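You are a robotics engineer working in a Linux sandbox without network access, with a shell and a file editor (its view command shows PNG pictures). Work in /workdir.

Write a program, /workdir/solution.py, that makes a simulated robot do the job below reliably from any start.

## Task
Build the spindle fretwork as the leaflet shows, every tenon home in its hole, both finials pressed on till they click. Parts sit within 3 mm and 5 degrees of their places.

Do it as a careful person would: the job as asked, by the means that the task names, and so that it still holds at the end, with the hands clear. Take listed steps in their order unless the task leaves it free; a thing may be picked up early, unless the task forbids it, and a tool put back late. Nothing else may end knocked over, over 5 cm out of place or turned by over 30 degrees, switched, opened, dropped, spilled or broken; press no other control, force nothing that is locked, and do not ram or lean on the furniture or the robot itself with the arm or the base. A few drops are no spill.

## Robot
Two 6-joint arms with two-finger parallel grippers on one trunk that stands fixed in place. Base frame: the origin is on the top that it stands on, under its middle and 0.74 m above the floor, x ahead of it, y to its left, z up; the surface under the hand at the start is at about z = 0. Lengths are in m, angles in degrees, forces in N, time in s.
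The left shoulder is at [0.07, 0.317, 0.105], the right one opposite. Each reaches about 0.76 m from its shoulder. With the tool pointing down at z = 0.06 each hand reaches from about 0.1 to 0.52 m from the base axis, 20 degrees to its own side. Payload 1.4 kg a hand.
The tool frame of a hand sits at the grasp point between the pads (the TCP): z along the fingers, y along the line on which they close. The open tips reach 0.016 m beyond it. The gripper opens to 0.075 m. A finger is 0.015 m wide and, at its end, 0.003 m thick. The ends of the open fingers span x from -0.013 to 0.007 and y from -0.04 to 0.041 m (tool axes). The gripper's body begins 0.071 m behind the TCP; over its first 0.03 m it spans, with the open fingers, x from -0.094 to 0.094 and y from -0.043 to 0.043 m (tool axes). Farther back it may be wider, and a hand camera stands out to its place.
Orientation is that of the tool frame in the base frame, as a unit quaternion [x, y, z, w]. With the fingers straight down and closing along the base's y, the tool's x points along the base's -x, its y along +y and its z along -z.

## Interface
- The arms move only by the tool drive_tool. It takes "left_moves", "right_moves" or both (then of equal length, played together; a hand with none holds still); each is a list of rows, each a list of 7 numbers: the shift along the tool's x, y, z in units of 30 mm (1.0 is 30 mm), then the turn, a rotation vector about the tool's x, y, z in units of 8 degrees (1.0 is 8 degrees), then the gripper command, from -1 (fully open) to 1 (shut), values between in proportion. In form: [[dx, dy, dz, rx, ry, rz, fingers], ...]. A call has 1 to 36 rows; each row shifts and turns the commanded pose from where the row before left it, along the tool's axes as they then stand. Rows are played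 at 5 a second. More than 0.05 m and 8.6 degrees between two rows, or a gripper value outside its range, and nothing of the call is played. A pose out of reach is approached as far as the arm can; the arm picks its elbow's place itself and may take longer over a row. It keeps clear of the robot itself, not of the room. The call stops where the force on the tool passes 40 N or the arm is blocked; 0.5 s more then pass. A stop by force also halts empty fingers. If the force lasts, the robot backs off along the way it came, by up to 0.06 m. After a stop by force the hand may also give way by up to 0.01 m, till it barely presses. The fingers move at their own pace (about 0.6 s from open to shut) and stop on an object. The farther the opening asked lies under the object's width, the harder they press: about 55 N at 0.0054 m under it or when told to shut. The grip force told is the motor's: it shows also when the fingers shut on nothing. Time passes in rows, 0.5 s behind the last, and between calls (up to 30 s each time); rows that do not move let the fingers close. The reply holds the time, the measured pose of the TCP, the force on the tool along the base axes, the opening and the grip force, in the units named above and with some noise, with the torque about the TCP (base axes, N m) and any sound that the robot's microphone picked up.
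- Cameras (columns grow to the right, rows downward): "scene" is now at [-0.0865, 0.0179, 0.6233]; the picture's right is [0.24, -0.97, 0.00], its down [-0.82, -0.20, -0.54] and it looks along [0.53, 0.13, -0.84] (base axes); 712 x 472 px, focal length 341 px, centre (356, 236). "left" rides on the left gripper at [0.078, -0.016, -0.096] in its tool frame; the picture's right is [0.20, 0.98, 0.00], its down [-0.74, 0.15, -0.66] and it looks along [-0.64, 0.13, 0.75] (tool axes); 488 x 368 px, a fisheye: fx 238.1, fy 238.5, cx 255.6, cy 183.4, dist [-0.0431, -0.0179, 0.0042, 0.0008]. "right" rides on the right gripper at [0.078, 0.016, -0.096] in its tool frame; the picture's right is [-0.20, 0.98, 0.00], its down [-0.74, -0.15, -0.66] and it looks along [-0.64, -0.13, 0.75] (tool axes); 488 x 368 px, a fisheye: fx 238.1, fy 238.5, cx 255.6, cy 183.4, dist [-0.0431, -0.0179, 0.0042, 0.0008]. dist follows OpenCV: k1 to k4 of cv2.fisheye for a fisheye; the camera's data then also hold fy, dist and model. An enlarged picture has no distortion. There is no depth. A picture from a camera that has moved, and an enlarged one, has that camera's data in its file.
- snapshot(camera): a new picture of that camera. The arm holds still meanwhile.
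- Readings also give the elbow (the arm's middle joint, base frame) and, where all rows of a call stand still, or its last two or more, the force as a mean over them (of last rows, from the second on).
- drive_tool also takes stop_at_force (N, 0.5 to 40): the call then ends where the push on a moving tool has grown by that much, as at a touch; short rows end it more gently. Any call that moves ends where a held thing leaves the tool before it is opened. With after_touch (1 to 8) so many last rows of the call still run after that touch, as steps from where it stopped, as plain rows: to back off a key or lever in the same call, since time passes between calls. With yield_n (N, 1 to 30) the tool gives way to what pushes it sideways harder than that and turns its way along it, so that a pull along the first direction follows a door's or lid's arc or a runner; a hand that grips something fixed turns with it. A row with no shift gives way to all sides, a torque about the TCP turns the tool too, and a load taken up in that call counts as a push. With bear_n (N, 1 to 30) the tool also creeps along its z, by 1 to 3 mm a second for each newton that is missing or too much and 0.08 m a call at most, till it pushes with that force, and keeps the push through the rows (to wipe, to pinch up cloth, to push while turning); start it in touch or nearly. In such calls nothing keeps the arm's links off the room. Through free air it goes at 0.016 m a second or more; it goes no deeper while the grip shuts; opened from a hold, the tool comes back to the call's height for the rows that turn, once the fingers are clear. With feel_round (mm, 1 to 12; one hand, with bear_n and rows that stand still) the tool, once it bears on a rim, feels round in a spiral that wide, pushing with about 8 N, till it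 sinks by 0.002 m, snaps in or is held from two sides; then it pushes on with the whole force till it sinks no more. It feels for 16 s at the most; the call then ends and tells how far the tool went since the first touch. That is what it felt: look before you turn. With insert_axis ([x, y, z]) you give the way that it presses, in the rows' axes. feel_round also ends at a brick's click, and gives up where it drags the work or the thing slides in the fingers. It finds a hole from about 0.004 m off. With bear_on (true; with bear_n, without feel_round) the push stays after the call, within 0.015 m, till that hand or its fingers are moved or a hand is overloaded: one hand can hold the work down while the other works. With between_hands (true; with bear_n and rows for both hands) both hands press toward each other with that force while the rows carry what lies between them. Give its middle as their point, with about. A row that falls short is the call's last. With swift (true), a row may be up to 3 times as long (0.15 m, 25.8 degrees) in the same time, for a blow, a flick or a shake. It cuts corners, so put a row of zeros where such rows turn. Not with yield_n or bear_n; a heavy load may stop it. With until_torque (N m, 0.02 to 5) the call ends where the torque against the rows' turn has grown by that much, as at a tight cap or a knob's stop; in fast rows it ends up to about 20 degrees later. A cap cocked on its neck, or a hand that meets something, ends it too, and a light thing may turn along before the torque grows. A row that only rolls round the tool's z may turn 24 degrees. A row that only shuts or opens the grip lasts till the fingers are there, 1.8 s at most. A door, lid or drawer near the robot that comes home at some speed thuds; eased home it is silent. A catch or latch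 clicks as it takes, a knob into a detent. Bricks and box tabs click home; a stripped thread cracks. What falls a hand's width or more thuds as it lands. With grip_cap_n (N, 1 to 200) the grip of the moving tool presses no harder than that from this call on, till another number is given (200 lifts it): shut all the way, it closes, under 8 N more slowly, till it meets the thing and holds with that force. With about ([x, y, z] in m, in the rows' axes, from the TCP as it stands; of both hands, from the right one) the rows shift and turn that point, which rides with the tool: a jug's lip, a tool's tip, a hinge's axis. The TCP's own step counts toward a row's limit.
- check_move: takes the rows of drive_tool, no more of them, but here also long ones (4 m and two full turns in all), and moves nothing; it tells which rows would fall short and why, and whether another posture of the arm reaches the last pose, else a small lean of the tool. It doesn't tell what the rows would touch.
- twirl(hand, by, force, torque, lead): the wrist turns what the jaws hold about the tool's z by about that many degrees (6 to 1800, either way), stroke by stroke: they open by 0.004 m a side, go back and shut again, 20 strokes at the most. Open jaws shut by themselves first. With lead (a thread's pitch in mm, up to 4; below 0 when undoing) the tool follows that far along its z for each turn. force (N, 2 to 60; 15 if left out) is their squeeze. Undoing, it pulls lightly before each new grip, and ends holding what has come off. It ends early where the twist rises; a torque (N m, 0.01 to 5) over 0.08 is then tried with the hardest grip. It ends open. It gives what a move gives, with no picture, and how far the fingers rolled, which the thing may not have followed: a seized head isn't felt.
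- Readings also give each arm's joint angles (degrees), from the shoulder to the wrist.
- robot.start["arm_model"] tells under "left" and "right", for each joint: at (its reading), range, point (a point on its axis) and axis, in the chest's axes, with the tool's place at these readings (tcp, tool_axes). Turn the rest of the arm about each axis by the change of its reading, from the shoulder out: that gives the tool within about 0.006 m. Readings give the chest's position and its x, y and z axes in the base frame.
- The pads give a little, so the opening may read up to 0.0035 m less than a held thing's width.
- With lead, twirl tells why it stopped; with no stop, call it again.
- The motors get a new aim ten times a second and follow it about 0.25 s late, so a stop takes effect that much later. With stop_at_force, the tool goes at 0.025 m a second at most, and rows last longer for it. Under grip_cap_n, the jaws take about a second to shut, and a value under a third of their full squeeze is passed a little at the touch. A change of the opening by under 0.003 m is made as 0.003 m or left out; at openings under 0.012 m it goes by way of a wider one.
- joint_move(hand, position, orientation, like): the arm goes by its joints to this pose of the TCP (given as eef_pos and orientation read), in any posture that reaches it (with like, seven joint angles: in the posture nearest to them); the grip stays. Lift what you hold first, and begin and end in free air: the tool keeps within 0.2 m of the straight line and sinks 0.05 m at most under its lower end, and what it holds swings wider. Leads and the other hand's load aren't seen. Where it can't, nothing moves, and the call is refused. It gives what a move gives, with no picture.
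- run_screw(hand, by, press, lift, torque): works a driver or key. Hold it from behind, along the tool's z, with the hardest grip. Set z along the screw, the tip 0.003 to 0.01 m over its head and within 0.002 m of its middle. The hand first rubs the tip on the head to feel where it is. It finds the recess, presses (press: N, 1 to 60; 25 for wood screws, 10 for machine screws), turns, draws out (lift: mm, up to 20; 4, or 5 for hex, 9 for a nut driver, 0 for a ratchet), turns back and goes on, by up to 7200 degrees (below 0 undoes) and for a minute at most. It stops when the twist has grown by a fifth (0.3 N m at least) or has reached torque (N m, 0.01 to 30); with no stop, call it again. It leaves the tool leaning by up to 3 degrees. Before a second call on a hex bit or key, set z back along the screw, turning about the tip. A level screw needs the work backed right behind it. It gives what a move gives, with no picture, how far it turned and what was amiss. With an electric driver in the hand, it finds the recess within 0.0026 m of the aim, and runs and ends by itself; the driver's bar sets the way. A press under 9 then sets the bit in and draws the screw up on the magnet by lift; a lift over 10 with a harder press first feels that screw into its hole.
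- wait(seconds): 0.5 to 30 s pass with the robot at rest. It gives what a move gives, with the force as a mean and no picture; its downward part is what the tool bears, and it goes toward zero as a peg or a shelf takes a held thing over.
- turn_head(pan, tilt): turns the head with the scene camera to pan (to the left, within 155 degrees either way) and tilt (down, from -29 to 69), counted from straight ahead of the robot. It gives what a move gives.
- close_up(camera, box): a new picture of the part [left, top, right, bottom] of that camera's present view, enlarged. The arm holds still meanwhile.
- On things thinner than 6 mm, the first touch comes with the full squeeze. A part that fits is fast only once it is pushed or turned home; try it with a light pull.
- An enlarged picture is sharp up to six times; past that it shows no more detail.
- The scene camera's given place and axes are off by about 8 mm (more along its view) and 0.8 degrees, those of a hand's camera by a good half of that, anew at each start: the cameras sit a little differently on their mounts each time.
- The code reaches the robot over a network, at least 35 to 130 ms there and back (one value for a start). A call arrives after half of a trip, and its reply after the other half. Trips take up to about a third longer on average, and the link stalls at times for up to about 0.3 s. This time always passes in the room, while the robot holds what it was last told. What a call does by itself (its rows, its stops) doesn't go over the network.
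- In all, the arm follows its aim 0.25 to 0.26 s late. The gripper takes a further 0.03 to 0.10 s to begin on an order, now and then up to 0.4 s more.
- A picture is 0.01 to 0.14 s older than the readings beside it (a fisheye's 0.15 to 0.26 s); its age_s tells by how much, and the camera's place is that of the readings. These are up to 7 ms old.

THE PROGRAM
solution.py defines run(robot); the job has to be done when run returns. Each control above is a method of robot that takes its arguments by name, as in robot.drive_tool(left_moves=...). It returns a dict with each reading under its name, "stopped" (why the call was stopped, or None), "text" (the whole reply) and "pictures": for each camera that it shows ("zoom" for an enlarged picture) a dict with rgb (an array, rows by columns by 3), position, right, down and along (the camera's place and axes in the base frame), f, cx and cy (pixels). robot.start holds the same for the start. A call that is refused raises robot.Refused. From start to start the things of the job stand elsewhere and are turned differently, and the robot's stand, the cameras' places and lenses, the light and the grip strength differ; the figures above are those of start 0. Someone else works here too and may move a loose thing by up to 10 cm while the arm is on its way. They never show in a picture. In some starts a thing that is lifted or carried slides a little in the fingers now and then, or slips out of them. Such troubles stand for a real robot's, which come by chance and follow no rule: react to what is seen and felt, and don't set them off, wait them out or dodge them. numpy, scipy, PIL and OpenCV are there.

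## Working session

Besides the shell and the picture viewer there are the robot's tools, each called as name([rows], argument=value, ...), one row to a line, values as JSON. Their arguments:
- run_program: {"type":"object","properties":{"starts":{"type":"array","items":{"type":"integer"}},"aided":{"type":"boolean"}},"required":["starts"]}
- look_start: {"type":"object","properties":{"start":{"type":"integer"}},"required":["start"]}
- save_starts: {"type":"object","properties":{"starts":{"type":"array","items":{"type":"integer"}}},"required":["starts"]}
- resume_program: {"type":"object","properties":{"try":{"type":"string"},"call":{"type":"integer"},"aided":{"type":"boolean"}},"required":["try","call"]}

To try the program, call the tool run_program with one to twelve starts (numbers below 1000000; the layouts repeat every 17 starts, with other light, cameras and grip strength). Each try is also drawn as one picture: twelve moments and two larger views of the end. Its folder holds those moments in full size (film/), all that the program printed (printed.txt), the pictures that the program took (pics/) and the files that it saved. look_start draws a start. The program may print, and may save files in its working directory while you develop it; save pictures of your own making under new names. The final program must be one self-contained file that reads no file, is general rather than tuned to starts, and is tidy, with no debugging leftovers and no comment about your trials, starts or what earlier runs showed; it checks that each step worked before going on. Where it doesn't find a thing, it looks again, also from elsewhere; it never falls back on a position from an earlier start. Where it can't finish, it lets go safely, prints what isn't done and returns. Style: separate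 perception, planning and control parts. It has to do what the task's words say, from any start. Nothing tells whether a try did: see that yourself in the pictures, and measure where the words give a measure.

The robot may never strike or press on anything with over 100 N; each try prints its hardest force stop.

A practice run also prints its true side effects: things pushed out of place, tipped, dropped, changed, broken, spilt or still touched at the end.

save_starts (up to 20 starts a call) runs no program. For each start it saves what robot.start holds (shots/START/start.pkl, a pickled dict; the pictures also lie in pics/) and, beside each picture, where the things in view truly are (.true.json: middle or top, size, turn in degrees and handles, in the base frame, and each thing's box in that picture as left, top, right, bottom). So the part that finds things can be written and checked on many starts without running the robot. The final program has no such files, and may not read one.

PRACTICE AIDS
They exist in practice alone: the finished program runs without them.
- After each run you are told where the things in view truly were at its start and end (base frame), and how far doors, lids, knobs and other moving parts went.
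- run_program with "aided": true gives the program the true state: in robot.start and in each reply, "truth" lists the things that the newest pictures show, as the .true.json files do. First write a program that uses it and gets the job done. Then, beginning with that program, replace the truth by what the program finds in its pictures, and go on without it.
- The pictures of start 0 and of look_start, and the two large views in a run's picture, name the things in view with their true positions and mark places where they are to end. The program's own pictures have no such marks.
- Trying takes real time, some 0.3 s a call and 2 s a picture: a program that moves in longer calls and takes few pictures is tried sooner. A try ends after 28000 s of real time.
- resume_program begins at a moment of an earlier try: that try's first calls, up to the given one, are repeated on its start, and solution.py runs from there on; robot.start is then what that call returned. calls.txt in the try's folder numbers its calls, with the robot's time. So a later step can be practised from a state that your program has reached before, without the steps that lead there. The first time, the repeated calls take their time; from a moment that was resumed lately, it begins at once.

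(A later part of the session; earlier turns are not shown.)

```bash
cd /workdir; cat src/a_geometry.py src/b_arm.py
```

```text
"""Builds the spindle fretwork: posts, spindles, dowels, balls, top rail, finials.

Parts of this file: geometry, arm model, perception, planning, control, the job.
Lengths are in metres and angles in radians unless a name says otherwise.
Poses are 4 x 4 matrices; small changes of pose are (shift, rotation vector).
"""
import functools
import itertools

import cv2
import numpy as np
from scipy.spatial import ConvexHull
from scipy.spatial.distance import cdist
from scipy.spatial.transform import Rotation

# ======================================================================================
# Geometry
# ======================================================================================

MM = 1e-3
DEG = np.pi / 180
UP = np.array([0.0, 0.0, 1.0])
OUTLINE, CREASE, RIM = range(3)


def unit(v):
    return v / (np.linalg.norm(v, axis=-1, keepdims=True) + 1e-12)


def heading(angle):
    return np.array([np.cos(angle), np.sin(angle), 0.0])


def rot_x(a):
    c, s = np.cos(a), np.sin(a)
    return np.array([[1, 0, 0], [0, c, -s], [0, s, c]])


def rot_y(a):
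    c, s = np.cos(a), np.sin(a)
    return np.array([[c, 0, s], [0, 1, 0], [-s, 0, c]])


def rot_z(a):
    c, s = np.cos(a), np.sin(a)
    return np.array([[c, -s, 0], [s, c, 0], [0, 0, 1]])


def rot_exp(w):
    return cv2.Rodrigues(np.array(w, float))[0]


def rot_log(R):
    w = 0.5 * np.array([R[2, 1] - R[1, 2], R[0, 2] - R[2, 0], R[1, 0] - R[0, 1]])
    sine, cosine = np.linalg.norm(w), (np.trace(R) - 1) / 2
    if cosine < -0.9:
        return Rotation.from_matrix(R).as_rotvec()
    return w if sine < 1e-9 else w * np.arctan2(sine, cosine) / sine


def angle_between(a, b):
    return np.arctan2(np.linalg.norm(np.cross(a, b)), np.dot(a, b))


def rot_onto(a, b):
    """The shortest turn that takes direction a to direction b."""
    axis = np.cross(a, b)
    if np.linalg.norm(axis) < 1e-9:
        axis = np.cross(a, [0.6, 0.8, 0.0]) + np.cross(a, [0.0, 0.0, 0.1])
    return rot_exp(unit(axis) * angle_between(a, b))


def pose(R=None, p=None):
    T = np.eye(4)
    if R is not None:
        T[:3, :3] = R
    if p is not None:
        T[:3, 3] = p
    return T


def inverse(T):
    return pose(T[:3, :3].T, -T[:3, :3].T @ T[:3, 3])


def carry(T, points):
    return np.asarray(points, float) @ T[:3, :3].T + T[:3, 3]


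def pose_exp(change):
    return pose(rot_exp(change[3:]), change[:3])


def pose_log(T):
    return np.r_[T[:3, 3], rot_log(T[:3, :3])]


def shifted(T, shift):
    return pose(T[:3, :3], T[:3, 3] + shift)


def blend(A, B, t):
    turn = rot_log(A[:3, :3].T @ B[:3, :3])
    return pose(A[:3, :3] @ rot_exp(t * turn), (1 - t) * A[:3, 3] + t * B[:3, 3])


def spread(shift, turn):
    """Covariance of a pose from its deviations in mm and degrees (one or three of each)."""
    return np.diag(np.r_[np.ones(3) * shift * MM, np.ones(3) * turn * DEG] ** 2)


def respread(cov, T):
    """Covariance of pose F @ T, given that of pose F."""
    R, p = T[:3, :3], T[:3, 3]
    A = np.zeros((6, 6))
    A[:3, :3] = A[3:, 3:] = R.T
    A[:3, 3:] = R.T @ np.cross(np.eye(3), p).T
    return A @ cov @ A.T


class Turned:
    """A solid of revolution about z. The profile (radius, height; mm) runs counter-clockwise."""

    CELL = 0.25 * MM
    BORDER = 25 * MM

    def __init__(self, profile):
        self.profile = np.array(profile, float) * MM
        self.steps = np.diff(self.profile, axis=0)
        self.normals = unit(self.steps[:, ::-1] * [1, -1])
        self.radius = self.profile[:, 0].max()
        self.low, self.high = self.profile[:, 1].min(), self.profile[:, 1].max()
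        self.middle = np.array([0, 0, (self.low + self.high) / 2])
        self.reach = np.hypot(self.radius, (self.high - self.low) / 2)
        self.field = self._distance_field()

    def _distance_field(self):
        r, h = np.meshgrid(np.arange(0, self.radius + self.BORDER, self.CELL),
                           np.arange(self.low - self.BORDER, self.high + self.BORDER, self.CELL))
        nearest, inside = np.full(r.shape, np.inf), np.zeros(r.shape, bool)
        for (r0, h0), (dr, dh) in zip(self.profile, self.steps):
            t = np.clip(((r - r0) * dr + (h - h0) * dh) / (dr * dr + dh * dh), 0, 1)
            nearest = np.minimum(nearest, np.hypot(r - r0 - t * dr, h - h0 - t * dh))
            if dh:
                inside ^= ((h0 > h) != (h0 + dh > h)) & (r < r0 + (h - h0) * dr / dh)
        return np.where(inside, -nearest, nearest)

    def distance(self, points):
        r = np.hypot(points[..., 0], points[..., 1]) / self.CELL
        h = (points[..., 2] - self.low + self.BORDER) / self.CELL
        col = np.clip(np.rint(r), 0, self.field.shape[1] - 1)
        row = np.clip(np.rint(h), 0, self.field.shape[0] - 1)
        return self.field[row.astype(int), col.astype(int)] + 0.8 * self.CELL * np.hypot(r - col, h - row)

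    def hides(self, eye, points, margin):
        """Which points have their line of sight to the eye cut by this solid, grown by margin."""
        ray, size = eye - points, self.radius + max(margin, 0)
        a = (ray[:, :2] ** 2).sum(1) + 1e-12
        mid = -(ray[:, :2] * points[:, :2]).sum(1) / a
        half = np.sqrt(np.maximum(mid ** 2 - ((points[:, :2] ** 2).sum(1) - size ** 2) / a, 0))
        ends = (np.array([self.low - margin, self.high + margin]) - points[:, 2:]) / (ray[:, 2:] + 1e-12)
        first = np.maximum(np.maximum(mid - half, ends.min(1)), 2 * max(margin, 0) / np.linalg.norm(ray, axis=1))
        last = np.minimum(np.minimum(mid + half, ends.max(1)), 1)
        hit = last > first
        t = first[hit, None] + (last - first)[hit, None] * np.linspace(0.02, 0.98, 20)
        hit[hit] = self.distance(points[hit, None] + t[..., None] * ray[hit, None]).min(1, initial=1) < margin
        return hit

    def contour(self, eye, step):
        """Edge points seen from the eye: (points, tangents, outward directions, kinds)."""
        away, bearing = max(np.hypot(eye[0], eye[1]), 1e-6), np.arctan2(eye[1], eye[0])
        count, ring = len(self.steps), np.allclose(self.profile[0], self.profile[-1])
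        pieces = []

        def spin(rh, angles):
            return np.c_[rh[..., 0] * np.cos(angles), rh[..., 0] * np.sin(angles), rh[..., 1] + 0 * angles]

        for i, (start, run, normal) in enumerate(zip(self.profile, self.steps, self.normals)):
            if normal[0] > 0.05:
                cosine = (normal @ start - normal[1] * eye[2]) / (normal[0] * away)
                n = max(1, round(np.linalg.norm(run) / step))
                for side in (-1, 1) if abs(cosine) < 0.97 else ():
                    angles = np.full(n, bearing + side * np.arccos(cosine))
                    along = start + run * ((np.arange(n) + 0.5) / n)[:, None]
                    pieces.append((spin(along, angles), spin(run, angles), spin(normal, angles), np.full(n, OUTLINE)))
            if i == 0 and not ring:
                continue
            before = self.normals[(i - 1) % count]
            bend = np.arctan2(before[0] * normal[1] - before[1] * normal[0], before @ normal)
            n = max(12, round(2 * np.pi * start[0] / step))
            angles = (np.arange(n) + 0.5) * 2 * np.pi / n
            sight = np.c_[away * np.cos(angles) - start[0], np.full(n, eye[2] - start[1])]
            facing = sight @ np.array([before, normal]).T > 0
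            bore = min(before[0], normal[0]) < -0.95
            outline = (facing[:, 0] != facing[:, 1]) & (bend > 0)
            crease = facing.all(1) & (bend > 0) & (bore or bend > 60 * DEG)
            keep = outline | crease
            angles = angles[keep] + bearing
            outward = np.array([-1.0, 0.0]) if bore else before + normal
            kinds = np.where(bore, RIM, np.where(outline[keep], OUTLINE, CREASE))
            pieces.append((spin(start, angles), spin(np.array([1.0, 0.0]), angles + np.pi / 2),
                           spin(outward, angles), kinds))
        pieces = [np.concatenate(column) for column in zip(*pieces)]
        seen = ~self.hides(eye, pieces[0], -0.3 * MM)
        return [column[seen] for column in pieces]

    def spheres(self):
        """Balls (x, y, z, radius) that stand in for the solid in clearance checks."""
        heights = np.linspace(self.low + 4 * MM, self.high - 4 * MM, max(2, int((self.high - self.low) / (8 * MM))))
        probes = np.c_[np.full(len(heights), self.radius), 0 * heights, heights]
        return np.c_[probes * UP, self.radius - np.maximum(self.distance(probes), 0)]


class Convex:
    """The convex hull of some corners."""

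    def __init__(self, corners):
        self.corners = np.array(corners, float)
        self.faces = np.unique(ConvexHull(self.corners).equations.round(7), axis=0)
        self.middle = (self.corners.min(0) + self.corners.max(0)) / 2
        self.reach = np.linalg.norm(self.corners - self.middle, axis=1).max()

    def distance(self, points):
        return (points @ self.faces[:, :3].T + self.faces[:, 3]).max(-1)

    def hides(self, eye, points, margin):
        ray = eye - points
        height = points @ self.faces[:, :3].T + self.faces[:, 3] - margin
        slope = ray @ self.faces[:, :3].T + 1e-12
        t = -height / slope
        first = np.maximum(np.where(slope < 0, t, 0).max(1), 4 * max(margin, 0) / np.linalg.norm(ray, axis=1))
        return np.minimum(np.where(slope > 0, t, 1).min(1), 1) > first


class Bar(Convex):
    """A block, long in x, with its origin under its middle and a row of holes in its top."""

    def __init__(self, size, holes=(), bore=0.0):
        self.size = np.array(size, float) * MM
        self.half = self.size / 2
        self.holes = np.array([[x * MM, 0, self.size[2]] for x in holes]).reshape(-1, 3)
        self.bore = bore * MM
        super().__init__(np.array(list(itertools.product((-1, 1), (-1, 1), (0, 2)))) * self.half)

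    def distance(self, points):
        beyond = np.abs(points - self.middle) - self.half
        return np.linalg.norm(np.maximum(beyond, 0), axis=-1) + np.minimum(beyond.max(-1), 0)

    def contour(self, eye, step):
        axes, sight, pieces = np.eye(3), eye - self.middle, []
        for a, sb, sc in itertools.product(range(3), (-1, 1), (-1, 1)):
            b, c = (a + 1) % 3, (a + 2) % 3
            facing = int(sb * sight[b] > self.half[b]) + int(sc * sight[c] > self.half[c])
            if facing:
                n = max(4, round(self.size[a] / step / (2 if a == 0 else 1)))
                outward = sb * axes[b] + sc * axes[c]
                along = ((np.arange(n) + 0.5) / n * 2 - 1)[:, None] * axes[a]
                pieces.append((self.middle + (along + outward) * self.half, np.tile(axes[a], (n, 1)),
                               np.tile(outward, (n, 1)), np.full(n, OUTLINE if facing == 1 else CREASE)))
        n = max(12, round(2 * np.pi * self.bore / step))
        spokes = np.array([heading(a) for a in np.arange(n) * 2 * np.pi / n])
        for hole in self.holes if sight[2] > self.half[2] else ():
            pieces.append((hole + self.bore * spokes, np.cross(UP, spokes), -spokes, np.full(n, RIM)))
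        return [np.concatenate(column) for column in zip(*pieces)]

    def spheres(self):
        r = self.half[2]
        grid = itertools.product(np.linspace(r - self.half[0], self.half[0] - r, 25), (r - self.half[1], 0, self.half[1] - r))
        return np.array([[x, y, r, r] for x, y in grid])


class Cloud:
    """A set of balls (x, y, z, radius)."""

    def __init__(self, balls):
        self.balls = np.asarray(balls, float)
        self.middle = self.balls[:, :3].mean(0)
        self.reach = (np.linalg.norm(self.balls[:, :3] - self.middle, axis=1) + self.balls[:, 3]).max()

    def distance(self, points):
        return (cdist(points, self.balls[:, :3]) - self.balls[:, 3]).min(1)

    def hides(self, eye, points, margin):
        rays, centres = unit(points - eye), self.balls[:, :3] - eye
        along = rays @ centres.T
        near = (centres ** 2).sum(1) - along ** 2 < (self.balls[:, 3] + margin) ** 2
        return (near & (along > 0) & (along < np.linalg.norm(points - eye, axis=1)[:, None])).any(1)


# The kit. Rods have their origin at the lower shoulder, balls in the middle, finials at the mouth.
TENON = [(0, -19), (3.3, -19), (5, -16), (5, 0)]
TIP = [(5, 138), (2.6, 143), (0, 143)]


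def dowel_shape(collar):
    return Turned(TENON + [(8.8, 0), (8.8, 8.2), (6.5, 13.7), (6.5, collar - 6), (9.5, collar - 2), (9.5, collar),
                           (5, collar)] + TIP)


SHAPES = {
    "post": Turned(TENON + [(14, 0), (14, 26), (9, 33.4), (12.4, 50), (12.4, 80), (9, 97), (14, 104.2), (14, 130),
                            (4.7, 130), (4.7, 155), (2.4, 160), (0, 160)]),
    "spindle": Turned(TENON + [(8.6, 0), (8.8, 12.3), (6, 18.3), (11.5, 40), (6, 87.7), (9, 96.6), (7, 103.8), (7, 129),
                               (5, 129)] + TIP),
    "low dowel": dowel_shape(30),
    "high dowel": dowel_shape(72),
    "ball": Turned([(5.3, -11.5), (6.8, -13)] + [(15 * np.cos(a), 15 * np.sin(a)) for a in np.linspace(-60, 60, 11) * DEG]
                   + [(6.8, 13), (5.3, 11.5), (5.3, -11.5)]),
    "finial": Turned([(0, 14), (5.2, 14), (5.2, 1), (6.2, 0), (12, 0), (12, 12.3), (8, 16), (12, 24.4), (9, 33.7), (1.2, 41),
                      (0, 41)]),
    "bottom rail": Bar((350, 70, 24), range(-150, 151, 50), 5.3),
    "top rail": Bar((350, 40, 18), range(-150, 151, 50), 5.5),
    "rack": Bar((260, 60, 26), (-99, -33, 33, 99), 5.3),
}
RODS = ("post", "spindle", "low dowel", "high dowel")


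# ======================================================================================
# The arm's build
# ======================================================================================

SIDES = {"left": 1.0, "right": -1.0}
LOWEST = np.array([-148, -88, 2, -88, -88, -118]) * DEG
HIGHEST = np.array([148, 118, 175, 88, 88, 118]) * DEG
SHOULDER, UPPER_ARM, FOREARM, WRIST, TCP = np.array(
    [(20, 0, 0), (0, 0, 264), (-60, 0, 245), (0, 0, 74), (44, 0, 166.3)]) * MM
JOINTS = [(np.zeros(3), 2), (SHOULDER, 1), (UPPER_ARM, 1), (FOREARM, 1), (WRIST, 0), (np.zeros(3), 2)]
JOINT_GIVE = np.array([0, 0, 0, 1, 1, 1]) / 5.5  # radians per N m; only the wrist is soft enough to count
PARKED = {side: np.array([128 * sign, 5, 72, 85, 0, 0]) * DEG for side, sign in SIDES.items()}
WIDEST_GAP = 75 * MM


def arm_foot(side):
    return np.array([0.06, 0.3 * SIDES[side], 0.105])


def link_poses(side, joints):
    """The frames behind each of the six joints and the tool's frame, for one or many postures."""
    cosines, sines = np.cos(joints), np.sin(joints)
    frames = [pose(p=arm_foot(side))]
    for k, (offset, axis) in enumerate(JOINTS):
        a, b = (axis + 1) % 3, (axis + 2) % 3
        step = np.zeros(cosines.shape[:-1] + (4, 4))
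        step[..., axis, axis] = step[..., 3, 3] = 1
        step[..., a, a] = step[..., b, b] = cosines[..., k]
        step[..., a, b], step[..., b, a], step[..., :3, 3] = -sines[..., k], sines[..., k], offset
        frames.append(frames[-1] @ step)
    return frames[1:] + [frames[-1] @ pose(p=TCP)]


def tool_pose(side, joints):
    return link_poses(side, joints)[-1]


def joints_for(side, T):
    """The posture that brings the tool to pose T, or None if that is too far away."""
    wrist = T[:3, 3] - T[:3, :3] @ TCP - arm_foot(side)
    yaw = np.arctan2(wrist[1], wrist[0])
    R = rot_z(-yaw) @ T[:3, :3]
    swing, pitch = -np.arcsin(np.clip(R[1, 2], -1, 1)), np.arctan2(R[0, 2], R[2, 2])
    pitch += 2 * np.pi if pitch < -np.pi / 2 else 0
    rest = rot_x(-swing) @ rot_y(-pitch) @ R
    out = np.hypot(wrist[0], wrist[1]) - SHOULDER[0] - WRIST[2] * np.sin(pitch)
    high = wrist[2] - WRIST[2] * np.cos(pitch)
    upper, fore = UPPER_ARM[2], np.linalg.norm(FOREARM)
    cosine = (out ** 2 + high ** 2 - upper ** 2 - fore ** 2) / (2 * upper * fore)
    if abs(cosine) > 1:
        return None
    bend = np.arccos(cosine)
    lean = np.arctan2(out, high) - np.arctan2(fore * np.sin(bend), upper + fore * cosine)
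    elbow = bend + np.arctan2(-FOREARM[0], FOREARM[2])
    return np.array([yaw, lean, elbow, pitch - lean - elbow, swing, np.arctan2(rest[1, 0], rest[0, 0])])


def joint_room(side, joints):
    """How far (radians) postures stay from the joints' stops, a straight elbow and the arm's own axis."""
    wrist = link_poses(side, joints)[4][..., :2, 3] - arm_foot(side)[:2]
    outward = wrist[..., 0] * np.cos(joints[..., 0]) + wrist[..., 1] * np.sin(joints[..., 0])
    stops = np.minimum(joints - LOWEST, HIGHEST - joints).min(-1)
    return np.minimum(stops, np.minimum((joints[..., 2] - 28 * DEG) / 2, (outward - 0.06) / 0.2))


def joint_levers(side, joints):
    """The torque on each joint for each component of a force at the TCP and a torque about it."""
    frames = link_poses(side, joints)
    axes = np.array([frame[:3, axis] for frame, (_, axis) in zip(frames, JOINTS)])
    return np.c_[np.cross(axes, frames[-1][:3, 3] - np.array(frames[:6])[:, :3, 3]), axes]


def string_of_balls(start, end, count):
    return np.linspace(start, end, count) * MM


LINK_BALLS = {
    0: string_of_balls((0, 0, -70, 48), (20, 0, 0, 55), 3),
    1: string_of_balls((0, 0, 40, 45), (0, 0, 264, 48), 7),
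    2: string_of_balls((-45, 0, 20, 45), (-60, 0, 245, 40), 8),
    3: np.r_[string_of_balls((-35, 0, 35, 36), (-35, 0, 74, 36), 2), string_of_balls((-70, 0, 74, 34), (0, 0, 74, 36), 2)],
}
POLE = Cloud(string_of_balls((0, 0, 0, 50), (0, 0, 600, 45), 16))

# A finger in rows from tip to root: z, least x, greatest x, thickness (mm, tool frame).
FINGER = np.array([(16, -4, 2, 3), (0, -14, 4, 4), (-16, -34, 5, 6), (-62, -94, 8, 21)], float)


def finger_hulls(gap):
    """Both fingers as convex pieces in the tool's frame."""
    return [Convex([(x * MM, sign * (gap / 2 + y * MM), z * MM)
                    for z, least, most, thick in rows for x in (least, most) for y in (0, thick)])
            for sign in (-1, 1) for rows in (FINGER[:3], FINGER[2:])]


@functools.lru_cache(maxsize=None)
def hand_balls(side, gap_mm):
    """Balls that stand in for the hand, in the tool's frame; the camera and its stalk come last."""
    balls = []
    for z in (14.5, 9, 3, -4, -12, -21, -31, -42, -54):
        least, most, thick = (np.interp(-z, -FINGER[:, 0], FINGER[:, k]) for k in (1, 2, 3))
        across = np.linspace(least + thick / 2, most - thick / 2, 2 + int((most - least) / max(thick, 8)))
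        balls += [(x, sign * (gap_mm + thick) / 2, z, thick / 2) for x in across for sign in (-1, 1)]
    half = max(32, gap_mm / 2 + 14)
    balls += [(x, y, -79, 16) for x in np.linspace(-80, -7, 4) for y in np.linspace(-half, half, 5)]
    balls += [(-44, 0, z, 33) for z in (-105, -130)]
    balls += list(np.linspace((-5, 0, -123, 8), (88, -16 * SIDES[side], -106, 8), 9)) + [(88, -16 * SIDES[side], -106, 18)]
    return np.array(balls) * MM


def arm_balls(side, joints, gap, load=()):
    """Centres (postures by balls by 3) and radii for the whole arm; load holds further balls in the tool's frame."""
    frames = link_poses(side, np.atleast_2d(joints))
    groups = {**LINK_BALLS, 6: np.r_[hand_balls(side, round(gap / MM)), np.reshape(load, (-1, 4))]}
    centres = [balls[:, :3] @ frames[k][:, :3, :3].transpose(0, 2, 1) + frames[k][:, None, :3, 3] for k, balls in groups.items()]
    return np.concatenate(centres, 1), np.concatenate([balls[:, 3] for balls in groups.values()])
```

```bash
cd /workdir; cat src/c1_align.py src/c2_belief.py
```

```text
# ======================================================================================
# Perception: laying a shape over a picture
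# ======================================================================================

def woodness(rgb):
    """How much redder than grey each colour is: near 0 on the table, 0.3 to 0.6 on wood."""
    return (2 * rgb[..., 0] - rgb[..., 1] - rgb[..., 2]) / (rgb.sum(-1) + 12)


def is_wood(redness):
    return np.clip((redness - 0.08) / 0.12, 0, 1)


class View:
    """A distortion-free picture. Points handed to it are in its camera's frame."""

    def __init__(self, picture, balance):
        self.focal, self.centre = picture["f"], np.array([picture["cx"], picture["cy"]])
        self.size = np.array(picture["rgb"].shape[1::-1])
        self.rgb = cv2.GaussianBlur(picture["rgb"].astype(np.float32), (0, 0), 0.9) * np.float32(balance)
        red, green, blue = cv2.split(self.rgb)
        self.colour = cv2.merge([(red + green + blue) / 3, 1.2 * (red - blue), 1.2 * (red - green)])
        self.traits = cv2.merge([np.log(self.colour[..., 0] + 10), woodness(self.rgb)])

    def project(self, points):
        return points[..., :2] / np.maximum(points[..., 2:], 5 * MM) * self.focal + self.centre

    def holds(self, pixels, border=3):
        return ((pixels > border) & (pixels < self.size - 1 - border)).all(-1)

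    @staticmethod
    def read(image, pixels):
        return cv2.remap(image, pixels.astype(np.float32), None, cv2.INTER_LINEAR, borderMode=cv2.BORDER_REPLICATE)

    def edge_likeness(self, pixels, normals, kinds, across):
        """From 0 to 1: how well the colours on both sides of each pixel suit an edge of that kind."""
        inner, outer = self.read(self.traits, pixels - across * normals), self.read(self.traits, pixels + across * normals)
        darker, redder = inner[..., 0] - outer[..., 0], inner[..., 1] - outer[..., 1]
        contrast = np.tanh(np.hypot(darker / 0.25, redder / 0.15))
        parting = np.clip(redder / 0.15, 0, 1)
        likeness = np.where(kinds == OUTLINE, contrast * (0.6 + 0.4 * parting), 0.6 * contrast * (1 - 0.7 * parting))
        likeness = np.where(kinds == RIM, np.tanh(np.maximum(darker, 0) / 0.35), likeness)
        return likeness * is_wood(inner[..., 1])


def camera_pose(picture):
    u, _, v = np.linalg.svd(np.c_[picture["right"], picture["down"], picture["along"]])
    return pose(u @ v, picture["position"])


class Trace:
    """The edges that a shape at pose T should show in a view; screens are (shape, pose) that may hide it."""

    def __init__(self, view, shape, T, screens=(), pitch=5.0):
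        self.view, self.T = view, T
        eye = inverse(T)[:3, 3]
        self.scale = view.focal / max(np.linalg.norm(eye - shape.middle), 0.06)
        points, tangents, outward, kinds = shape.contour(eye, max(pitch / self.scale, shape.reach / 120))
        seen = carry(T, points)
        keep = (seen[:, 2] > 0.02) & view.holds(view.project(seen))
        self.share = keep.mean() if len(keep) else 0.0
        for screen, place in screens:
            back = inverse(place)
            keep[keep] = ~screen.hides(back[:3, 3], carry(back, seen[keep]), 1.2 * MM)
        self.open_share = keep.mean() if len(keep) else 0.0
        self.points, self.kinds, seen = points[keep], kinds[keep], seen[keep]
        self.pixels = view.project(seen)
        along = unit(view.project(seen + 1e-4 * tangents[keep] @ T[:3, :3].T) - self.pixels)
        out = view.project(seen + 1e-4 * outward[keep] @ T[:3, :3].T) - self.pixels
        self.normals = along[:, ::-1] * [1, -1]
        self.normals *= np.where((self.normals * out).sum(1) < 0, -1, 1)[:, None]
        pull = np.c_[self.normals, -(self.normals * seen[:, :2]).sum(1) / seen[:, 2]] * view.focal / seen[:, 2:] @ T[:3, :3]
        self.slopes = np.c_[pull, np.cross(self.points, pull)]

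    def __len__(self):
        return len(self.points)

    def likeness(self, poses, across, most=140):
        """Mean edge likeness of these edge points for each of many poses."""
        pick = slice(None, None, 1 + len(self) // most)
        scores = []
        for part in np.array_split(poses, 1 + len(poses) // 4000):
            pixels = self.view.project(self.points[pick] @ part[:, :3, :3].transpose(0, 2, 1) + part[:, None, :3, 3])
            score = self.view.edge_likeness(pixels, self.normals[pick], self.kinds[pick], across)
            scores.append(np.where(self.view.holds(pixels, 0), score, 0.2).mean(1))
        return np.concatenate(scores)

    def find_edges(self, leeway):
        """For each edge point, the offset (pixels, outward) of the best edge near it and a weight."""
        view, rows = self.view, np.arange(len(self))
        t = np.arange(-int(2.5 * leeway) - 3, int(2.5 * leeway) + 4)
        normals = self.normals[:, None]
        line, side = self.pixels[:, None] + normals * t[:, None], normals[..., ::-1] * [1.5, -1.5]
        colours = sum(view.read(view.colour, line + k * side) for k in (-1, 0, 1))
        steep = np.linalg.norm(colours[:, 2:] - colours[:, :-2], axis=2)
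        peaks = (steep[:, 1:-1] >= steep[:, 2:]) & (steep[:, 1:-1] > steep[:, :-2])
        sharp = np.tanh(steep[:, 1:-1] / (colours[:, 2:-2, 0] + 40) / 0.1)
        merit = peaks * sharp * view.edge_likeness(line[:, 2:-2], normals, self.kinds[:, None], 2.5 + view.focal / 2500)
        best = (merit * np.exp(-0.5 * (t[2:-2] / leeway) ** 2)).argmax(1)
        a, b, c = (steep[rows, best + k] for k in range(3))
        return t[best + 2] + np.clip(0.5 * (a - c) / np.minimum(a - 2 * b + c, -1e-6), -1, 1), np.tanh(merit[rows, best] / 0.3)


class Fit:
    """A shape's pose T in a view, with what the edges alone say about its change from the anchor pose."""

    def __init__(self, T, anchor=None, information=None, pull=None, quality=0.0, edges=0, surprise=0.0, open_share=0.0):
        self.T, self.anchor, self.information, self.pull = T, anchor, information, pull
        self.quality, self.edges, self.surprise, self.open_share = quality, edges, surprise, open_share

    @property
    def merit(self):
        return self.quality - 0.004 * self.surprise

    @property
    def in_sight(self):
        return self.edges >= 25

    @property
    def good(self):
        return self.in_sight and self.quality > 0.55 and self.surprise < 25


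def many_poses(T, changes):
    poses = np.tile(np.eye(4), (len(changes), 1, 1))
    poses[:, :3, :3], poses[:, :3, 3] = Rotation.from_rotvec(changes[:, 3:]).as_matrix(), changes[:, :3]
    return T @ poses


def search(trace, cov):
    """Likely poses around the traced one, by a random search that narrows; also the leeway left (pixels)."""
    values, vectors = np.linalg.eigh(cov)
    root = vectors * np.sqrt(np.maximum(values, 0))
    effect, mix = np.linalg.eigh(root.T @ trace.slopes.T @ trace.slopes @ root / len(trace))
    effect, modes = np.sqrt(np.maximum(effect, 1e-9)), root @ mix
    level = effect.max()
    if level < 2.5:
        return [trace.T], max(2.0, 1.5 * level)
    rng = np.random.default_rng(0)
    kept, draws = np.zeros((1, 6)), int(np.clip(12 * np.prod(np.maximum(effect / 6, 1)), 400, 4000))
    while level > 1.5:
        noise = rng.normal(size=(draws, 6)) * np.minimum(1.3 * level / effect, 1.3) * (effect > 0.7)
        trial = np.r_[kept, kept[np.arange(draws) % len(kept)] + noise]
        across = float(np.clip(level / 2, 2, max(2, 3.5 * MM * trace.scale)))
        score = trace.likeness(many_poses(trace.T, trial @ modes.T), across) - 0.003 * (trial ** 2).sum(1)
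        kept, level = [], level * 0.55
        for candidate in trial[np.argsort(-score)[:150]]:
            if len(kept) < 8 and all(np.linalg.norm((candidate - other) * effect) > 0.7 * level + 2 for other in kept):
                kept.append(candidate)
        kept, draws = np.array(kept), 500
    return list(many_poses(trace.T, kept[:3] @ modes.T)), 4.0


def refine(view, shape, expected, cov, T, screens, leeway):
    """Pulls the pose T onto the nearest edges, held by the expected pose and its covariance."""
    stiffness = np.zeros((7, 7))
    stiffness[:6, :6], stiffness[6, 6] = np.linalg.inv(cov + spread(0.01, 0.001)), 1 / 0.3 ** 2
    for leeway in (leeway, leeway, 0.7 * leeway + 0.5, 2.2, 1.8, 1.5):
        trace = Trace(view, shape, T, screens)
        if len(trace) < 12:
            return Fit(T)
        offsets, merit = trace.find_edges(leeway)
        slopes = np.c_[trace.slopes, trace.kinds == OUTLINE]
        gone, step = np.r_[pose_log(inverse(expected) @ T), 0], np.zeros(7)
        noise = np.hypot(0.3, 0.06 * MM * trace.scale) * np.sqrt(max(1, len(trace) / 80))
        for _ in range(5):
            weights = merit / (1 + ((offsets - slopes @ step) / (0.45 * leeway)) ** 2) ** 1.5 / noise ** 2
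            information = (slopes.T * weights) @ slopes
            step = np.linalg.solve(information + stiffness, (slopes.T * weights) @ offsets - stiffness @ gone)
        T = T @ pose_exp(step[:6])
    pull = (slopes.T * weights) @ offsets
    bias = information[:6, 6] / (information[6, 6] + stiffness[6, 6])
    telling = np.where(trace.kinds == CREASE, 0.2, 1.0)
    close = np.abs(offsets - slopes @ step) < 0.9 + 0.1 * MM * trace.scale
    total = (gone + step)[:6]
    return Fit(T, trace.T, information[:6, :6] - np.outer(bias, information[6, :6]), pull[:6] - bias * pull[6],
               np.average(close * merit, weights=telling), len(trace), total @ stiffness[:6, :6] @ total, trace.open_share)


def align(view, shape, expected, cov, screens=()):
    """The best fit of a shape that is expected at some pose, give or take the covariance."""
    target = carry(expected, shape.middle)

    def in_the_way(screen, T):
        middle = carry(T, screen.middle)
        along = np.clip(middle @ target / (target @ target), 0, 1)
        return np.linalg.norm(middle - along * target) < screen.reach + shape.reach + 0.02

    screens = [screen for screen in screens if in_the_way(*screen)]
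    trace = Trace(view, shape, expected, screens)
    if len(trace) < 12:
        return Fit(expected)
    roam = cov.copy()
    if isinstance(shape, Turned):
        roam[5], roam[:, 5] = 0, 0
    starts, leeway = search(trace, roam)
    return max((refine(view, shape, expected, cov, T, screens, leeway) for T in starts), key=lambda fit: fit.merit)


# ======================================================================================
# Perception: what the program believes
# ======================================================================================

class Unknown:
    """Six numbers that are being estimated: a pose or a set of joint angles."""

    def __init__(self, value, first_row):
        self.value, self.rows = value, np.arange(first_row, first_row + 6)

    def nudged(self, change):
        return self.value + change if self.value.ndim == 1 else self.value @ pose_exp(change)


class Table:
    """The frame that everything else is counted from."""

    unknowns = ()

    @staticmethod
    def pose():
        return np.eye(4)


TABLE = Table()


def relative(frame, other):
    """The pose of other as seen from frame."""
    return inverse(frame.pose()) @ other.pose()


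class Belief:
    """One Kalman filter over the errors of arms and cameras and the places of all things."""

    def __init__(self):
        self.unknowns, self.cov = [], np.zeros((0, 0))

    def add(self, value, cov):
        self.unknowns.append(Unknown(value, len(self.cov)))
        self.cov = np.pad(self.cov, (0, 6))
        self.loosen(self.unknowns[-1], cov)
        return self.unknowns[-1]

    def loosen(self, unknown, cov):
        self.cov[np.ix_(unknown.rows, unknown.rows)] += cov

    def fade(self, unknown, share, cov):
        """Keeps only that share of what is known; the rest returns to the covariance given."""
        self.cov[unknown.rows] *= share
        self.cov[:, unknown.rows] *= share
        self.loosen(unknown, (1 - share ** 2) * cov)

    def linearise(self, frame, other):
        """The relative pose of two frames and how it changes with each unknown."""
        T, slopes = relative(frame, other), np.zeros((6, len(self.cov)))
        back = inverse(T)
        for unknown in set(frame.unknowns) ^ set(other.unknowns):
            value = unknown.value
            for row, change in zip(unknown.rows, np.eye(6) * 1e-6):
                unknown.value = unknown.nudged(change)
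                slopes[:, row] = pose_log(back @ relative(frame, other)) / 1e-6
                unknown.value = value
        return T, slopes

    def predict(self, frame, other):
        T, slopes = self.linearise(frame, other)
        return T, slopes @ self.cov @ slopes.T

    def fuse(self, frame, other, anchor, information, pull):
        """Takes in a measurement of the relative pose, given as information and pull about the anchor pose."""
        before, total = [unknown.value for unknown in self.unknowns], np.zeros(len(self.cov))
        for _ in range(3):
            T, slopes = self.linearise(frame, other)
            gain = self.cov @ slopes.T @ np.linalg.inv(np.eye(6) + information @ slopes @ self.cov @ slopes.T)
            total = gain @ (pull - information @ (pose_log(inverse(anchor) @ T) - slopes @ total))
            for unknown, value in zip(self.unknowns, before):
                unknown.value = value
                unknown.value = unknown.nudged(total[unknown.rows])
        self.cov -= gain @ information @ slopes @ self.cov
        self.cov = (self.cov + self.cov.T) / 2

    def hand_over(self, thing, parent):
        """From now on the thing rides on another parent; it stays where it is."""
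        thing.place.value, slopes = self.linearise(parent, thing)
        thing.parent = parent
        self.cov[thing.place.rows] = slopes @ self.cov
        self.cov[:, thing.place.rows] = self.cov @ slopes.T

    def set_down(self, thing, parent, place, cov):
        """Forgets where the thing was and takes it to be at that place on its parent."""
        thing.parent, thing.place.value = parent, place
        self.fade(thing.place, 0.0, cov)


class Thing:
    """A part or a rack, at some place on its parent: the table, another thing or a hand."""

    def __init__(self, belief, kind, parent, place, cov):
        self.kind, self.shape, self.parent = kind, SHAPES[kind], parent
        self.place, self.home = belief.add(place, cov), False

    @property
    def unknowns(self):
        return self.parent.unknowns + (self.place,)

    def pose(self):
        return self.parent.pose() @ self.place.value

    def middle(self):
        return carry(self.pose(), self.shape.middle)

    def outline(self, low=-1.0):
        """Points in the table's frame that span the thing; of a rod, only from that height on."""
        shape = self.shape
        if isinstance(shape, Bar):
            points = itertools.product(np.linspace(-1, 1, 12) * shape.half[0], (-shape.half[1], shape.half[1]), (0, shape.size[2]))
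        else:
            heights = np.linspace(max(low, shape.low), shape.high, 8)
            points = [shape.radius * heading(a * np.pi / 3) + height * UP for a in range(6) for height in heights]
        return carry(self.pose(), list(points))

    def rides_on(self, frame):
        return self.parent is frame or isinstance(self.parent, Thing) and self.parent.rides_on(frame)


class Arm:
    """Where a tool truly is: its readings, plus joint offsets, a shifted foot and a drift that comes with moving."""

    DRIFT = spread(1.0, 0.2)

    def __init__(self, belief, side, readings):
        self.belief, self.side, self.gap = belief, side, readings[side + "_finger_gap"]
        self.joints = joints_for(side, self.read_tool(readings))
        self.offsets = belief.add(np.zeros(6), np.eye(6) * (1.8 * DEG) ** 2)
        self.foot = belief.add(pose(p=arm_foot(side)), spread(1.0, 0.1))
        self.drift = belief.add(np.eye(4), self.DRIFT)
        self.unknowns = (self.offsets, self.foot, self.drift)

    def read_tool(self, readings):
        turn = Rotation.from_quat(readings[self.side + "_orientation"]).as_matrix()
        return pose(turn, readings[self.side + "_eef_pos"])

    def reading(self):
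        return tool_pose(self.side, self.joints)

    def moved_to(self, reading):
        joints = joints_for(self.side, reading)
        if joints is not None:
            share = np.exp(-np.linalg.norm(joints - self.joints) / (45 * DEG))
            self.drift.value = blend(np.eye(4), self.drift.value, share)
            self.belief.fade(self.drift, share, self.DRIFT)
            self.joints = joints

    def footing(self):
        return self.foot.value @ pose(p=-arm_foot(self.side))

    def pose(self):
        return self.footing() @ tool_pose(self.side, self.joints + self.offsets.value) @ self.drift.value

    def joints_at(self, T):
        """The joint readings at which the tool truly has pose T, or None."""
        joints = joints_for(self.side, inverse(self.footing()) @ T @ inverse(self.drift.value))
        return None if joints is None else joints - self.offsets.value

    def balls_at(self, joints, gap, load=()):
        centres, radii = arm_balls(self.side, joints + self.offsets.value, gap, load)
        return carry(self.footing(), centres), radii

    def body(self, joints=None):
        centres, radii = self.balls_at(self.joints if joints is None else joints, self.gap)
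        return Cloud(np.c_[centres[0], radii])


class Camera:
    """A camera on a hand, or the scene camera on the table's frame, a little off its told place."""

    def __init__(self, belief, name, picture, parent):
        self.name, self.parent, self.lens = name, parent, picture
        self.size = np.array(picture["rgb"].shape[1::-1])
        self.balance = None
        self.told = camera_pose(picture) if parent is TABLE else inverse(parent.reading()) @ camera_pose(picture)
        self.mount = belief.add(self.told, spread((6, 6, 10), 0.6) if parent is TABLE else spread((3, 3, 5), 0.35))
        self.unknowns = parent.unknowns + (self.mount,)

    def pose(self):
        return self.parent.pose() @ self.mount.value

    def pixels(self, points):
        """Where points of the camera's frame lie in its plain picture."""
        lens, aside = self.lens, np.linalg.norm(points[..., :2], axis=-1, keepdims=True) + 1e-9
        angle = np.arctan2(aside, points[..., 2:])
        if lens.get("model") == "fisheye":
            angle = np.minimum(angle, 80 * DEG)
            out = angle * (1 + sum(k * angle ** (2 * n + 2) for n, k in enumerate(lens["dist"])))
        else:
            out = np.tan(np.minimum(angle, 85 * DEG))
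        return points[..., :2] / aside * out * lens["f"] + [lens["cx"], lens["cy"]]

    def covers(self, points):
        pixels = self.pixels(points)
        ahead = points[..., 2] > np.cos(52 * DEG) * np.linalg.norm(points, axis=-1)
        return ((pixels > 2) & (pixels < self.size - 2)).all(-1) & ahead


class World:
    """The arms, the cameras, the things found so far and the spots on the table that they have covered."""

    def __init__(self, start):
        self.belief, self.things, self.ground = Belief(), [], []
        self.arms = {side: Arm(self.belief, side, start) for side in SIDES}
        self.cameras = {name: Camera(self.belief, name, start["pictures"][name], self.arms.get(name, TABLE))
                        for name in ("scene", *SIDES)}

    def add(self, kind, parent, place, cov):
        self.things.append(Thing(self.belief, kind, parent, place, cov))
        return self.things[-1]

    def forget(self, thing):
        self.things = [other for other in self.things if other is not thing and not other.rides_on(thing)]

    def carry_over(self, riders, old, new):
        """Puts what rode on a bar on that bar as it was found anew, which may be end for end."""
        turn = pose(rot_z(np.pi if relative(old, new)[0, 0] < 0 else 0))
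        for rider in riders:
            if rider.parent is old:
                rider.parent, rider.place.value = new, turn @ rider.place.value
        self.things += riders

    def all_of(self, *kinds):
        return [thing for thing in self.things if thing.kind in kinds]

    def all_on(self, parent):
        return [thing for thing in self.things if thing.parent is parent]

    def screens(self, camera, but=None):
        """All that may block the view of that camera: (shape, pose in the camera's frame)."""
        back = inverse(camera.pose())
        return [(thing.shape, back @ thing.pose()) for thing in self.things if thing is not but] + self.arm_screens(camera)

    def arm_screens(self, camera):
        back, found = inverse(camera.pose()), []
        for arm in self.arms.values():
            if arm is camera.parent:
                found += [(hull, back @ arm.pose()) for hull in finger_hulls(arm.gap)]
            else:
                found.append((arm.body(), back))
        return found
```

```bash
cd /workdir; cat src/c3_eyes.py src/c4_find.py
```

```text
# ======================================================================================
# Perception: looking at known things
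# ======================================================================================

CELL = 2.5 * MM
WORK_AREA = np.stack(np.meshgrid(np.arange(0.02, 0.58, CELL), np.arange(-0.36, 0.64, CELL), 0, indexing="ij"), -1)[:, :, 0]
IN_HOLE = spread((0.2, 0.2, 0.1), (0.2, 0.2, 0.01))
LEANING = respread(spread(0.1, (1.2, 1.2, 0)), pose(p=10 * MM * UP))


def on_table(shape, T, shift, turn):
    """The covariance of a shape at pose T that may have been slid (mm) and turned (degrees) on the table."""
    return respread(spread((shift, shift, 0), (0, 0, turn)), pose(T[:3, :3], -T[:3, :3] @ shape.middle))


def slid(thing, shift, turn):
    return on_table(thing.shape, thing.pose(), shift, turn)


def in_fingers(thing, shift, turn):
    """The covariance of a held thing that may have slid (mm) and swivelled (degrees) between the pads."""
    return respread(spread((shift, 0.05 * shift, shift), (0.1 * turn, turn, 0.1 * turn)), thing.place.value)


def unscreened(camera, points, chosen, screens):
    """Those of the chosen points (table frame) that no screen hides from the camera."""
    points, chosen = carry(inverse(camera.pose()), points), chosen.copy()
    for screen, T in screens:
        chosen[chosen] = ~screen.hides(inverse(T)[:3, 3], carry(inverse(T), points[chosen]), 4 * MM)
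    return chosen


class Eyes:
    """Takes enlarged pictures and corrects the belief by them."""

    def __init__(self, robot, world):
        self.robot, self.world, self.belief = robot, world, world.belief

    def shoot(self, camera, points, pad=8 * MM):
        """An enlarged picture of those of the points (table frame) that the camera covers, or None."""
        points = carry(inverse(camera.pose()), np.reshape(points, (-1, 3)))
        points = points[camera.covers(points)]
        if not len(points):
            return None
        pixels, pad = camera.pixels(points), pad * camera.lens["f"] / np.linalg.norm(points, axis=1, keepdims=True)
        return self.shoot_box(camera, (pixels - pad).min(0), (pixels + pad).max(0))

    def shoot_box(self, camera, low, high):
        middle, half = (low + high) / 2, np.maximum((high - low) / 2, camera.size / 16)
        box = np.r_[np.maximum(middle - half, 0), np.minimum(middle + half, camera.size)]
        picture = self.robot.close_up(camera=camera.name, box=[float(edge) for edge in box])["pictures"]["zoom"]
        if camera.parent is not TABLE:
            camera.parent.moved_to(camera_pose(picture) @ inverse(camera.told))
        if camera.balance is None:
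            camera.balance = self.white_balance(View(picture, np.ones(3)), camera)
        return View(picture, camera.balance)

    def overview(self, camera):
        """A picture of as much of the work area as the camera has before it."""
        if camera.parent is TABLE:
            return self.shoot(camera, WORK_AREA[::10, ::10])
        return self.shoot_box(camera, camera.size * (0.22, 0), camera.size * (0.82, 0.66))

    @staticmethod
    def sample(view, camera, points):
        """The colours at a grid of points in the table's frame, and which of them lie within the view."""
        points = carry(inverse(camera.pose()), points)
        pixels = view.project(points)
        return view.read(view.rgb, pixels), view.holds(pixels) & (points[..., 2] > 0.05)

    def white_balance(self, view, camera):
        """The gains that make the table grey: it is what most of the lighter part of the work area shows."""
        colours, shown = self.sample(view, camera, WORK_AREA[::3, ::3])
        shown = unscreened(camera, WORK_AREA[::3, ::3], shown, self.world.screens(camera))
        colours = colours[shown & (colours.max(-1) < 250)]
        if len(colours) < 50:
            return np.ones(3)
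        lightness = colours.mean(1, keepdims=True) + 1
        return 1 / np.median((colours / lightness)[lightness[:, 0] >= np.percentile(lightness, 40)], axis=0)

    def fit(self, view, camera, thing, leeway=None):
        expected, cov = self.belief.predict(camera, thing)
        cov = cov + spread(0.3, 0.15) + (0 if leeway is None else leeway)
        return align(view, thing.shape, expected, cov, self.world.screens(camera, thing))

    def try_out(self, view, camera, parent, guesses, screens):
        """The fit of each guess (kind, place on the parent, covariance), none of which is taken into the belief."""
        base, base_cov = self.belief.predict(camera, parent)
        return [align(view, SHAPES[kind], base @ place, respread(base_cov, place) + cov + spread(0.3, 0.15), screens)
                for kind, place, cov in guesses]

    def accept(self, camera, thing, fit):
        """Takes a fit into the belief, allowing for what the shapes and the edges cannot tell exactly."""
        sight = thing.shape.middle - inverse(fit.anchor)[:3, 3]
        floor = spread(0.08, 0.03 if isinstance(thing.shape, Bar) else 0.08 * 0.1 / thing.shape.reach)
        floor[:3, :3] += np.outer(sight, sight) * (0.0002 / thing.shape.reach ** 0.7) ** 2
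        soften = np.linalg.inv(np.eye(6) + fit.information @ floor)
        self.belief.fuse(camera, thing, fit.anchor, soften @ fit.information, soften @ fit.pull)

    def observe(self, view, camera, thing, leeways=()):
        """Seeks the thing where it should be, then with each leeway. True or False: seen or not. None: out of sight."""
        for leeway in (None, *leeways):
            fit = self.fit(view, camera, thing, leeway)
            if not fit.in_sight:
                return None
            if fit.good:
                if leeway is not None:
                    self.belief.loosen(thing.place, leeway)
                self.accept(camera, thing, fit)
                return True
        return False

    def look(self, camera, points, things, pad=8 * MM):
        """One picture of the points; things maps each thing to seek in it to its leeways. Tells what was seen."""
        view = self.shoot(camera, points, pad)
        return {thing: view and self.observe(view, camera, thing, leeways) for thing, leeways in things.items()}


# ======================================================================================
# Perception: finding things that are not known yet
# ======================================================================================

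def bar_spots(wood, shape, count=3):
    """The likeliest poses of a bar in a map of the work area that holds 1 for wood, -1 for none and 0 for unseen."""
    wood = cv2.resize(wood.astype(np.float32), None, fx=0.5, fy=0.5, interpolation=cv2.INTER_AREA)
    reach = int((shape.reach + 30 * MM) / (2 * CELL))
    grid = np.stack(np.mgrid[-reach:reach + 1, -reach:reach + 1], -1) * 2 * CELL
    yaws, scores = np.arange(0, 180, 3) * DEG, []
    for yaw in yaws:
        beyond = np.abs(grid @ rot_z(yaw)[:2, :2]) - shape.half[:2]
        ring = np.abs(beyond.max(-1) - 18 * MM) < 7 * MM
        zones = ((beyond.max(-1) < 0, 0.5), (ring & (beyond[..., 0] < 0), -0.35), (ring & (beyond[..., 1] < 0), -0.15))
        kernel = sum(weight * zone / zone.sum() for zone, weight in zones)
        scores.append(cv2.filter2D(wood, -1, kernel, borderType=cv2.BORDER_CONSTANT))
    best, spots = np.max(scores, axis=0), []
    while len(spots) < count and best.max() > 0.3:
        row, col = np.unravel_index(best.argmax(), best.shape)
        yaw = yaws[np.argmax([score[row, col] for score in scores])]
        spots.append(pose(rot_z(yaw), WORK_AREA[0, 0] + CELL * np.array([2 * row + 0.5, 2 * col + 0.5, 0])))
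        cv2.circle(best, (int(col), int(row)), 6, 0, -1)
    return spots


def resting(kind, middle, lean, yaw, shift, turn):
    """A guess at a part on the table with its axis leaning from upright: (kind, place, covariance)."""
    shape, R = SHAPES[kind], rot_z(yaw) @ rot_y(lean)
    depth = (shape.profile[:, 0] * np.sin(lean) - shape.profile[:, 1] * np.cos(lean)).max()
    T = pose(R, (middle - R @ shape.middle) * [1, 1, 0] + depth * UP)
    tipping = 14 if kind == "ball" and lean else 2.5 if kind in RODS else 0.5
    tipped = respread(spread(2 if kind in RODS else 0.2, (tipping, tipping, 0)), pose(p=-shape.middle))
    return kind, T, on_table(shape, T, shift, turn) + tipped


def guesses_at(spot, length, bearing):
    """What a patch of wood of that length may be, in rounds from the usual to the rare."""
    if length > 85 * MM:
        return [[resting(kind, spot, 90 * DEG, bearing + flip, 10, 4) for kind in RODS for flip in (0, np.pi)]]
    yaws = np.arange(0, 360, 30) * DEG
    return [[resting("ball", spot, 0, 0, 6, 0)] + [resting("finial", spot, 90 * DEG, yaw, 6, 12) for yaw in yaws],
            [resting("finial", spot, 0, 0, 6, 0)]
            + [resting("ball", spot, lean * DEG, yaw, 6, 0) for lean in (30, 60, 88) for yaw in yaws[::1 + (lean == 30)]]]


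class Finder:
    """Makes out the parts of the kit among whatever else is on the table."""

    def __init__(self, eyes):
        self.eyes, self.world = eyes, eyes.world

    def wood_map(self, view, camera, height):
        """For each cell of the work area at that height: 1 for wood not yet accounted for, -1 for none, 0 for unseen."""
        points = WORK_AREA + height * UP
        colours, shown = self.eyes.sample(view, camera, points)
        shown = unscreened(camera, points, shown, self.world.arm_screens(camera))
        red, green, blue = np.moveaxis(colours, -1, 0)
        wood = shown & (is_wood(woodness(colours)) > 0.5) & (red - green > 0.3 * (red - blue)) & (green > 0.42 * red)
        return 2.0 * unscreened(camera, points, wood, self.world.screens(camera)) - shown

    def adopt(self, camera, parent, guess, fit):
        kind, place, cov = guess
        thing = self.world.add(kind, parent, place, cov)
        self.eyes.accept(camera, thing, fit)
        if parent is TABLE:
            self.world.ground += list(thing.outline()[:, :2])
        return thing

    def find_bar(self, view, camera, kind):
        """Seeks a rail or a rack in an overview and makes sure of it in a closer picture."""
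        shape, choices = SHAPES[kind], []
        for T in bar_spots(self.wood_map(view, camera, shape.half[2]), shape):
            guess = (kind, T, on_table(shape, T, 7, 2) + spread(0.05, 0.02))
            choices.append((self.fit_bar(view, camera, guess).merit, guess))
        for _, guess in sorted(choices, key=lambda choice: -choice[0])[:2]:
            closer = self.eyes.shoot(camera, carry(guess[1], shape.corners), 25 * MM)
            fit = closer and self.fit_bar(closer, camera, guess)
            if fit and fit.good and fit.open_share > 0.15:
                return self.adopt(camera, TABLE, guess, fit)
        return None

    def fit_bar(self, view, camera, guess):
        kind, T, _ = guess
        screens = self.world.screens(camera)
        if kind == "rack":
            screens += [(SHAPES["post"], inverse(camera.pose()) @ T @ pose(p=hole)) for hole in SHAPES[kind].holes]
        return self.eyes.try_out(view, camera, TABLE, [guess], screens)[0]

    def patches(self, view, camera):
        """Patches of wood in an overview that have the size of a part: (spot on the table, length, bearing)."""
        height, found = 12 * MM, []
        wood = (self.wood_map(view, camera, height) > 0).astype(np.uint8)
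        wood = cv2.morphologyEx(cv2.morphologyEx(wood, cv2.MORPH_CLOSE, np.ones((3, 3))), cv2.MORPH_OPEN, np.ones((3, 3)))
        count, labels = cv2.connectedComponents(wood)
        for label in range(1, count):
            cells = WORK_AREA[labels == label]
            if 150 * MM ** 2 < len(cells) * CELL ** 2 < 7000 * MM ** 2:
                axis = np.linalg.eigh(np.cov(cells.T))[1][:, 2]
                along = (cells - cells.mean(0)) @ axis
                length, spot = np.ptp(along), cells.mean(0) + axis * (along.min() + along.max()) / 2
                ends = (-1, 1) if 55 * MM < length <= 85 * MM else (0,)
                found += [(spot + end * axis * (length / 2 - 18 * MM), length, np.arctan2(axis[1], axis[0]))
                          for end in ends if length < 220 * MM]
        return found

    def find_loose(self, view, camera, kinds):
        """Takes a closer picture of each patch of wood in an overview and adopts those that are parts of these kinds."""
        for spot, length, bearing in self.patches(view, camera):
            rounds = guesses_at(spot, length, bearing)
            if not any(guess[0] in kinds for guess in rounds[0]):
                continue
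            closer = self.eyes.shoot(camera, [spot + 12 * MM * UP], max(length / 2, 25 * MM) + 25 * MM)
            choices = []
            for guesses in rounds if closer else ():
                fits = self.eyes.try_out(closer, camera, TABLE, guesses, self.world.screens(camera))
                choices += [(fit, guess) for fit, guess in zip(fits, guesses) if fit.good and fit.open_share > 0.5]
                if any(fit.merit > 0.8 for fit, _ in choices):
                    break
            if choices:
                fit, guess = max(choices, key=lambda choice: choice[0].merit)
                if fit.merit > 0.65:
                    self.adopt(camera, TABLE, guess, fit)

    def rod_scores(self, view, camera, rod):
        """How well each kind of rod fits where this one stands, in a list that is empty if too little is in sight."""
        guesses = [(kind, rod.place.value, spread(0.4, 0.5)) for kind in RODS]
        fits = self.eyes.try_out(view, camera, rod.parent, guesses, self.world.screens(camera, rod))
        return [[fit.merit for fit in fits]] if all(fit.in_sight and fit.open_share > 0.45 for fit in fits) else []


def rod_kind(scores):
    """The kind of rod that the scores of some views speak for; None for an empty hole."""
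    mean = np.mean(scores, axis=0) if scores else np.zeros(len(RODS))
    return RODS[mean.argmax()] if mean.max() > 0.5 else None


def is_clear(scores):
    if not scores:
        return False
    second, best = np.sort(np.mean(scores, axis=0))[-2:]
    return best < 0.35 or best > 0.65 and best - second > 0.08 or len(scores) >= 3
```

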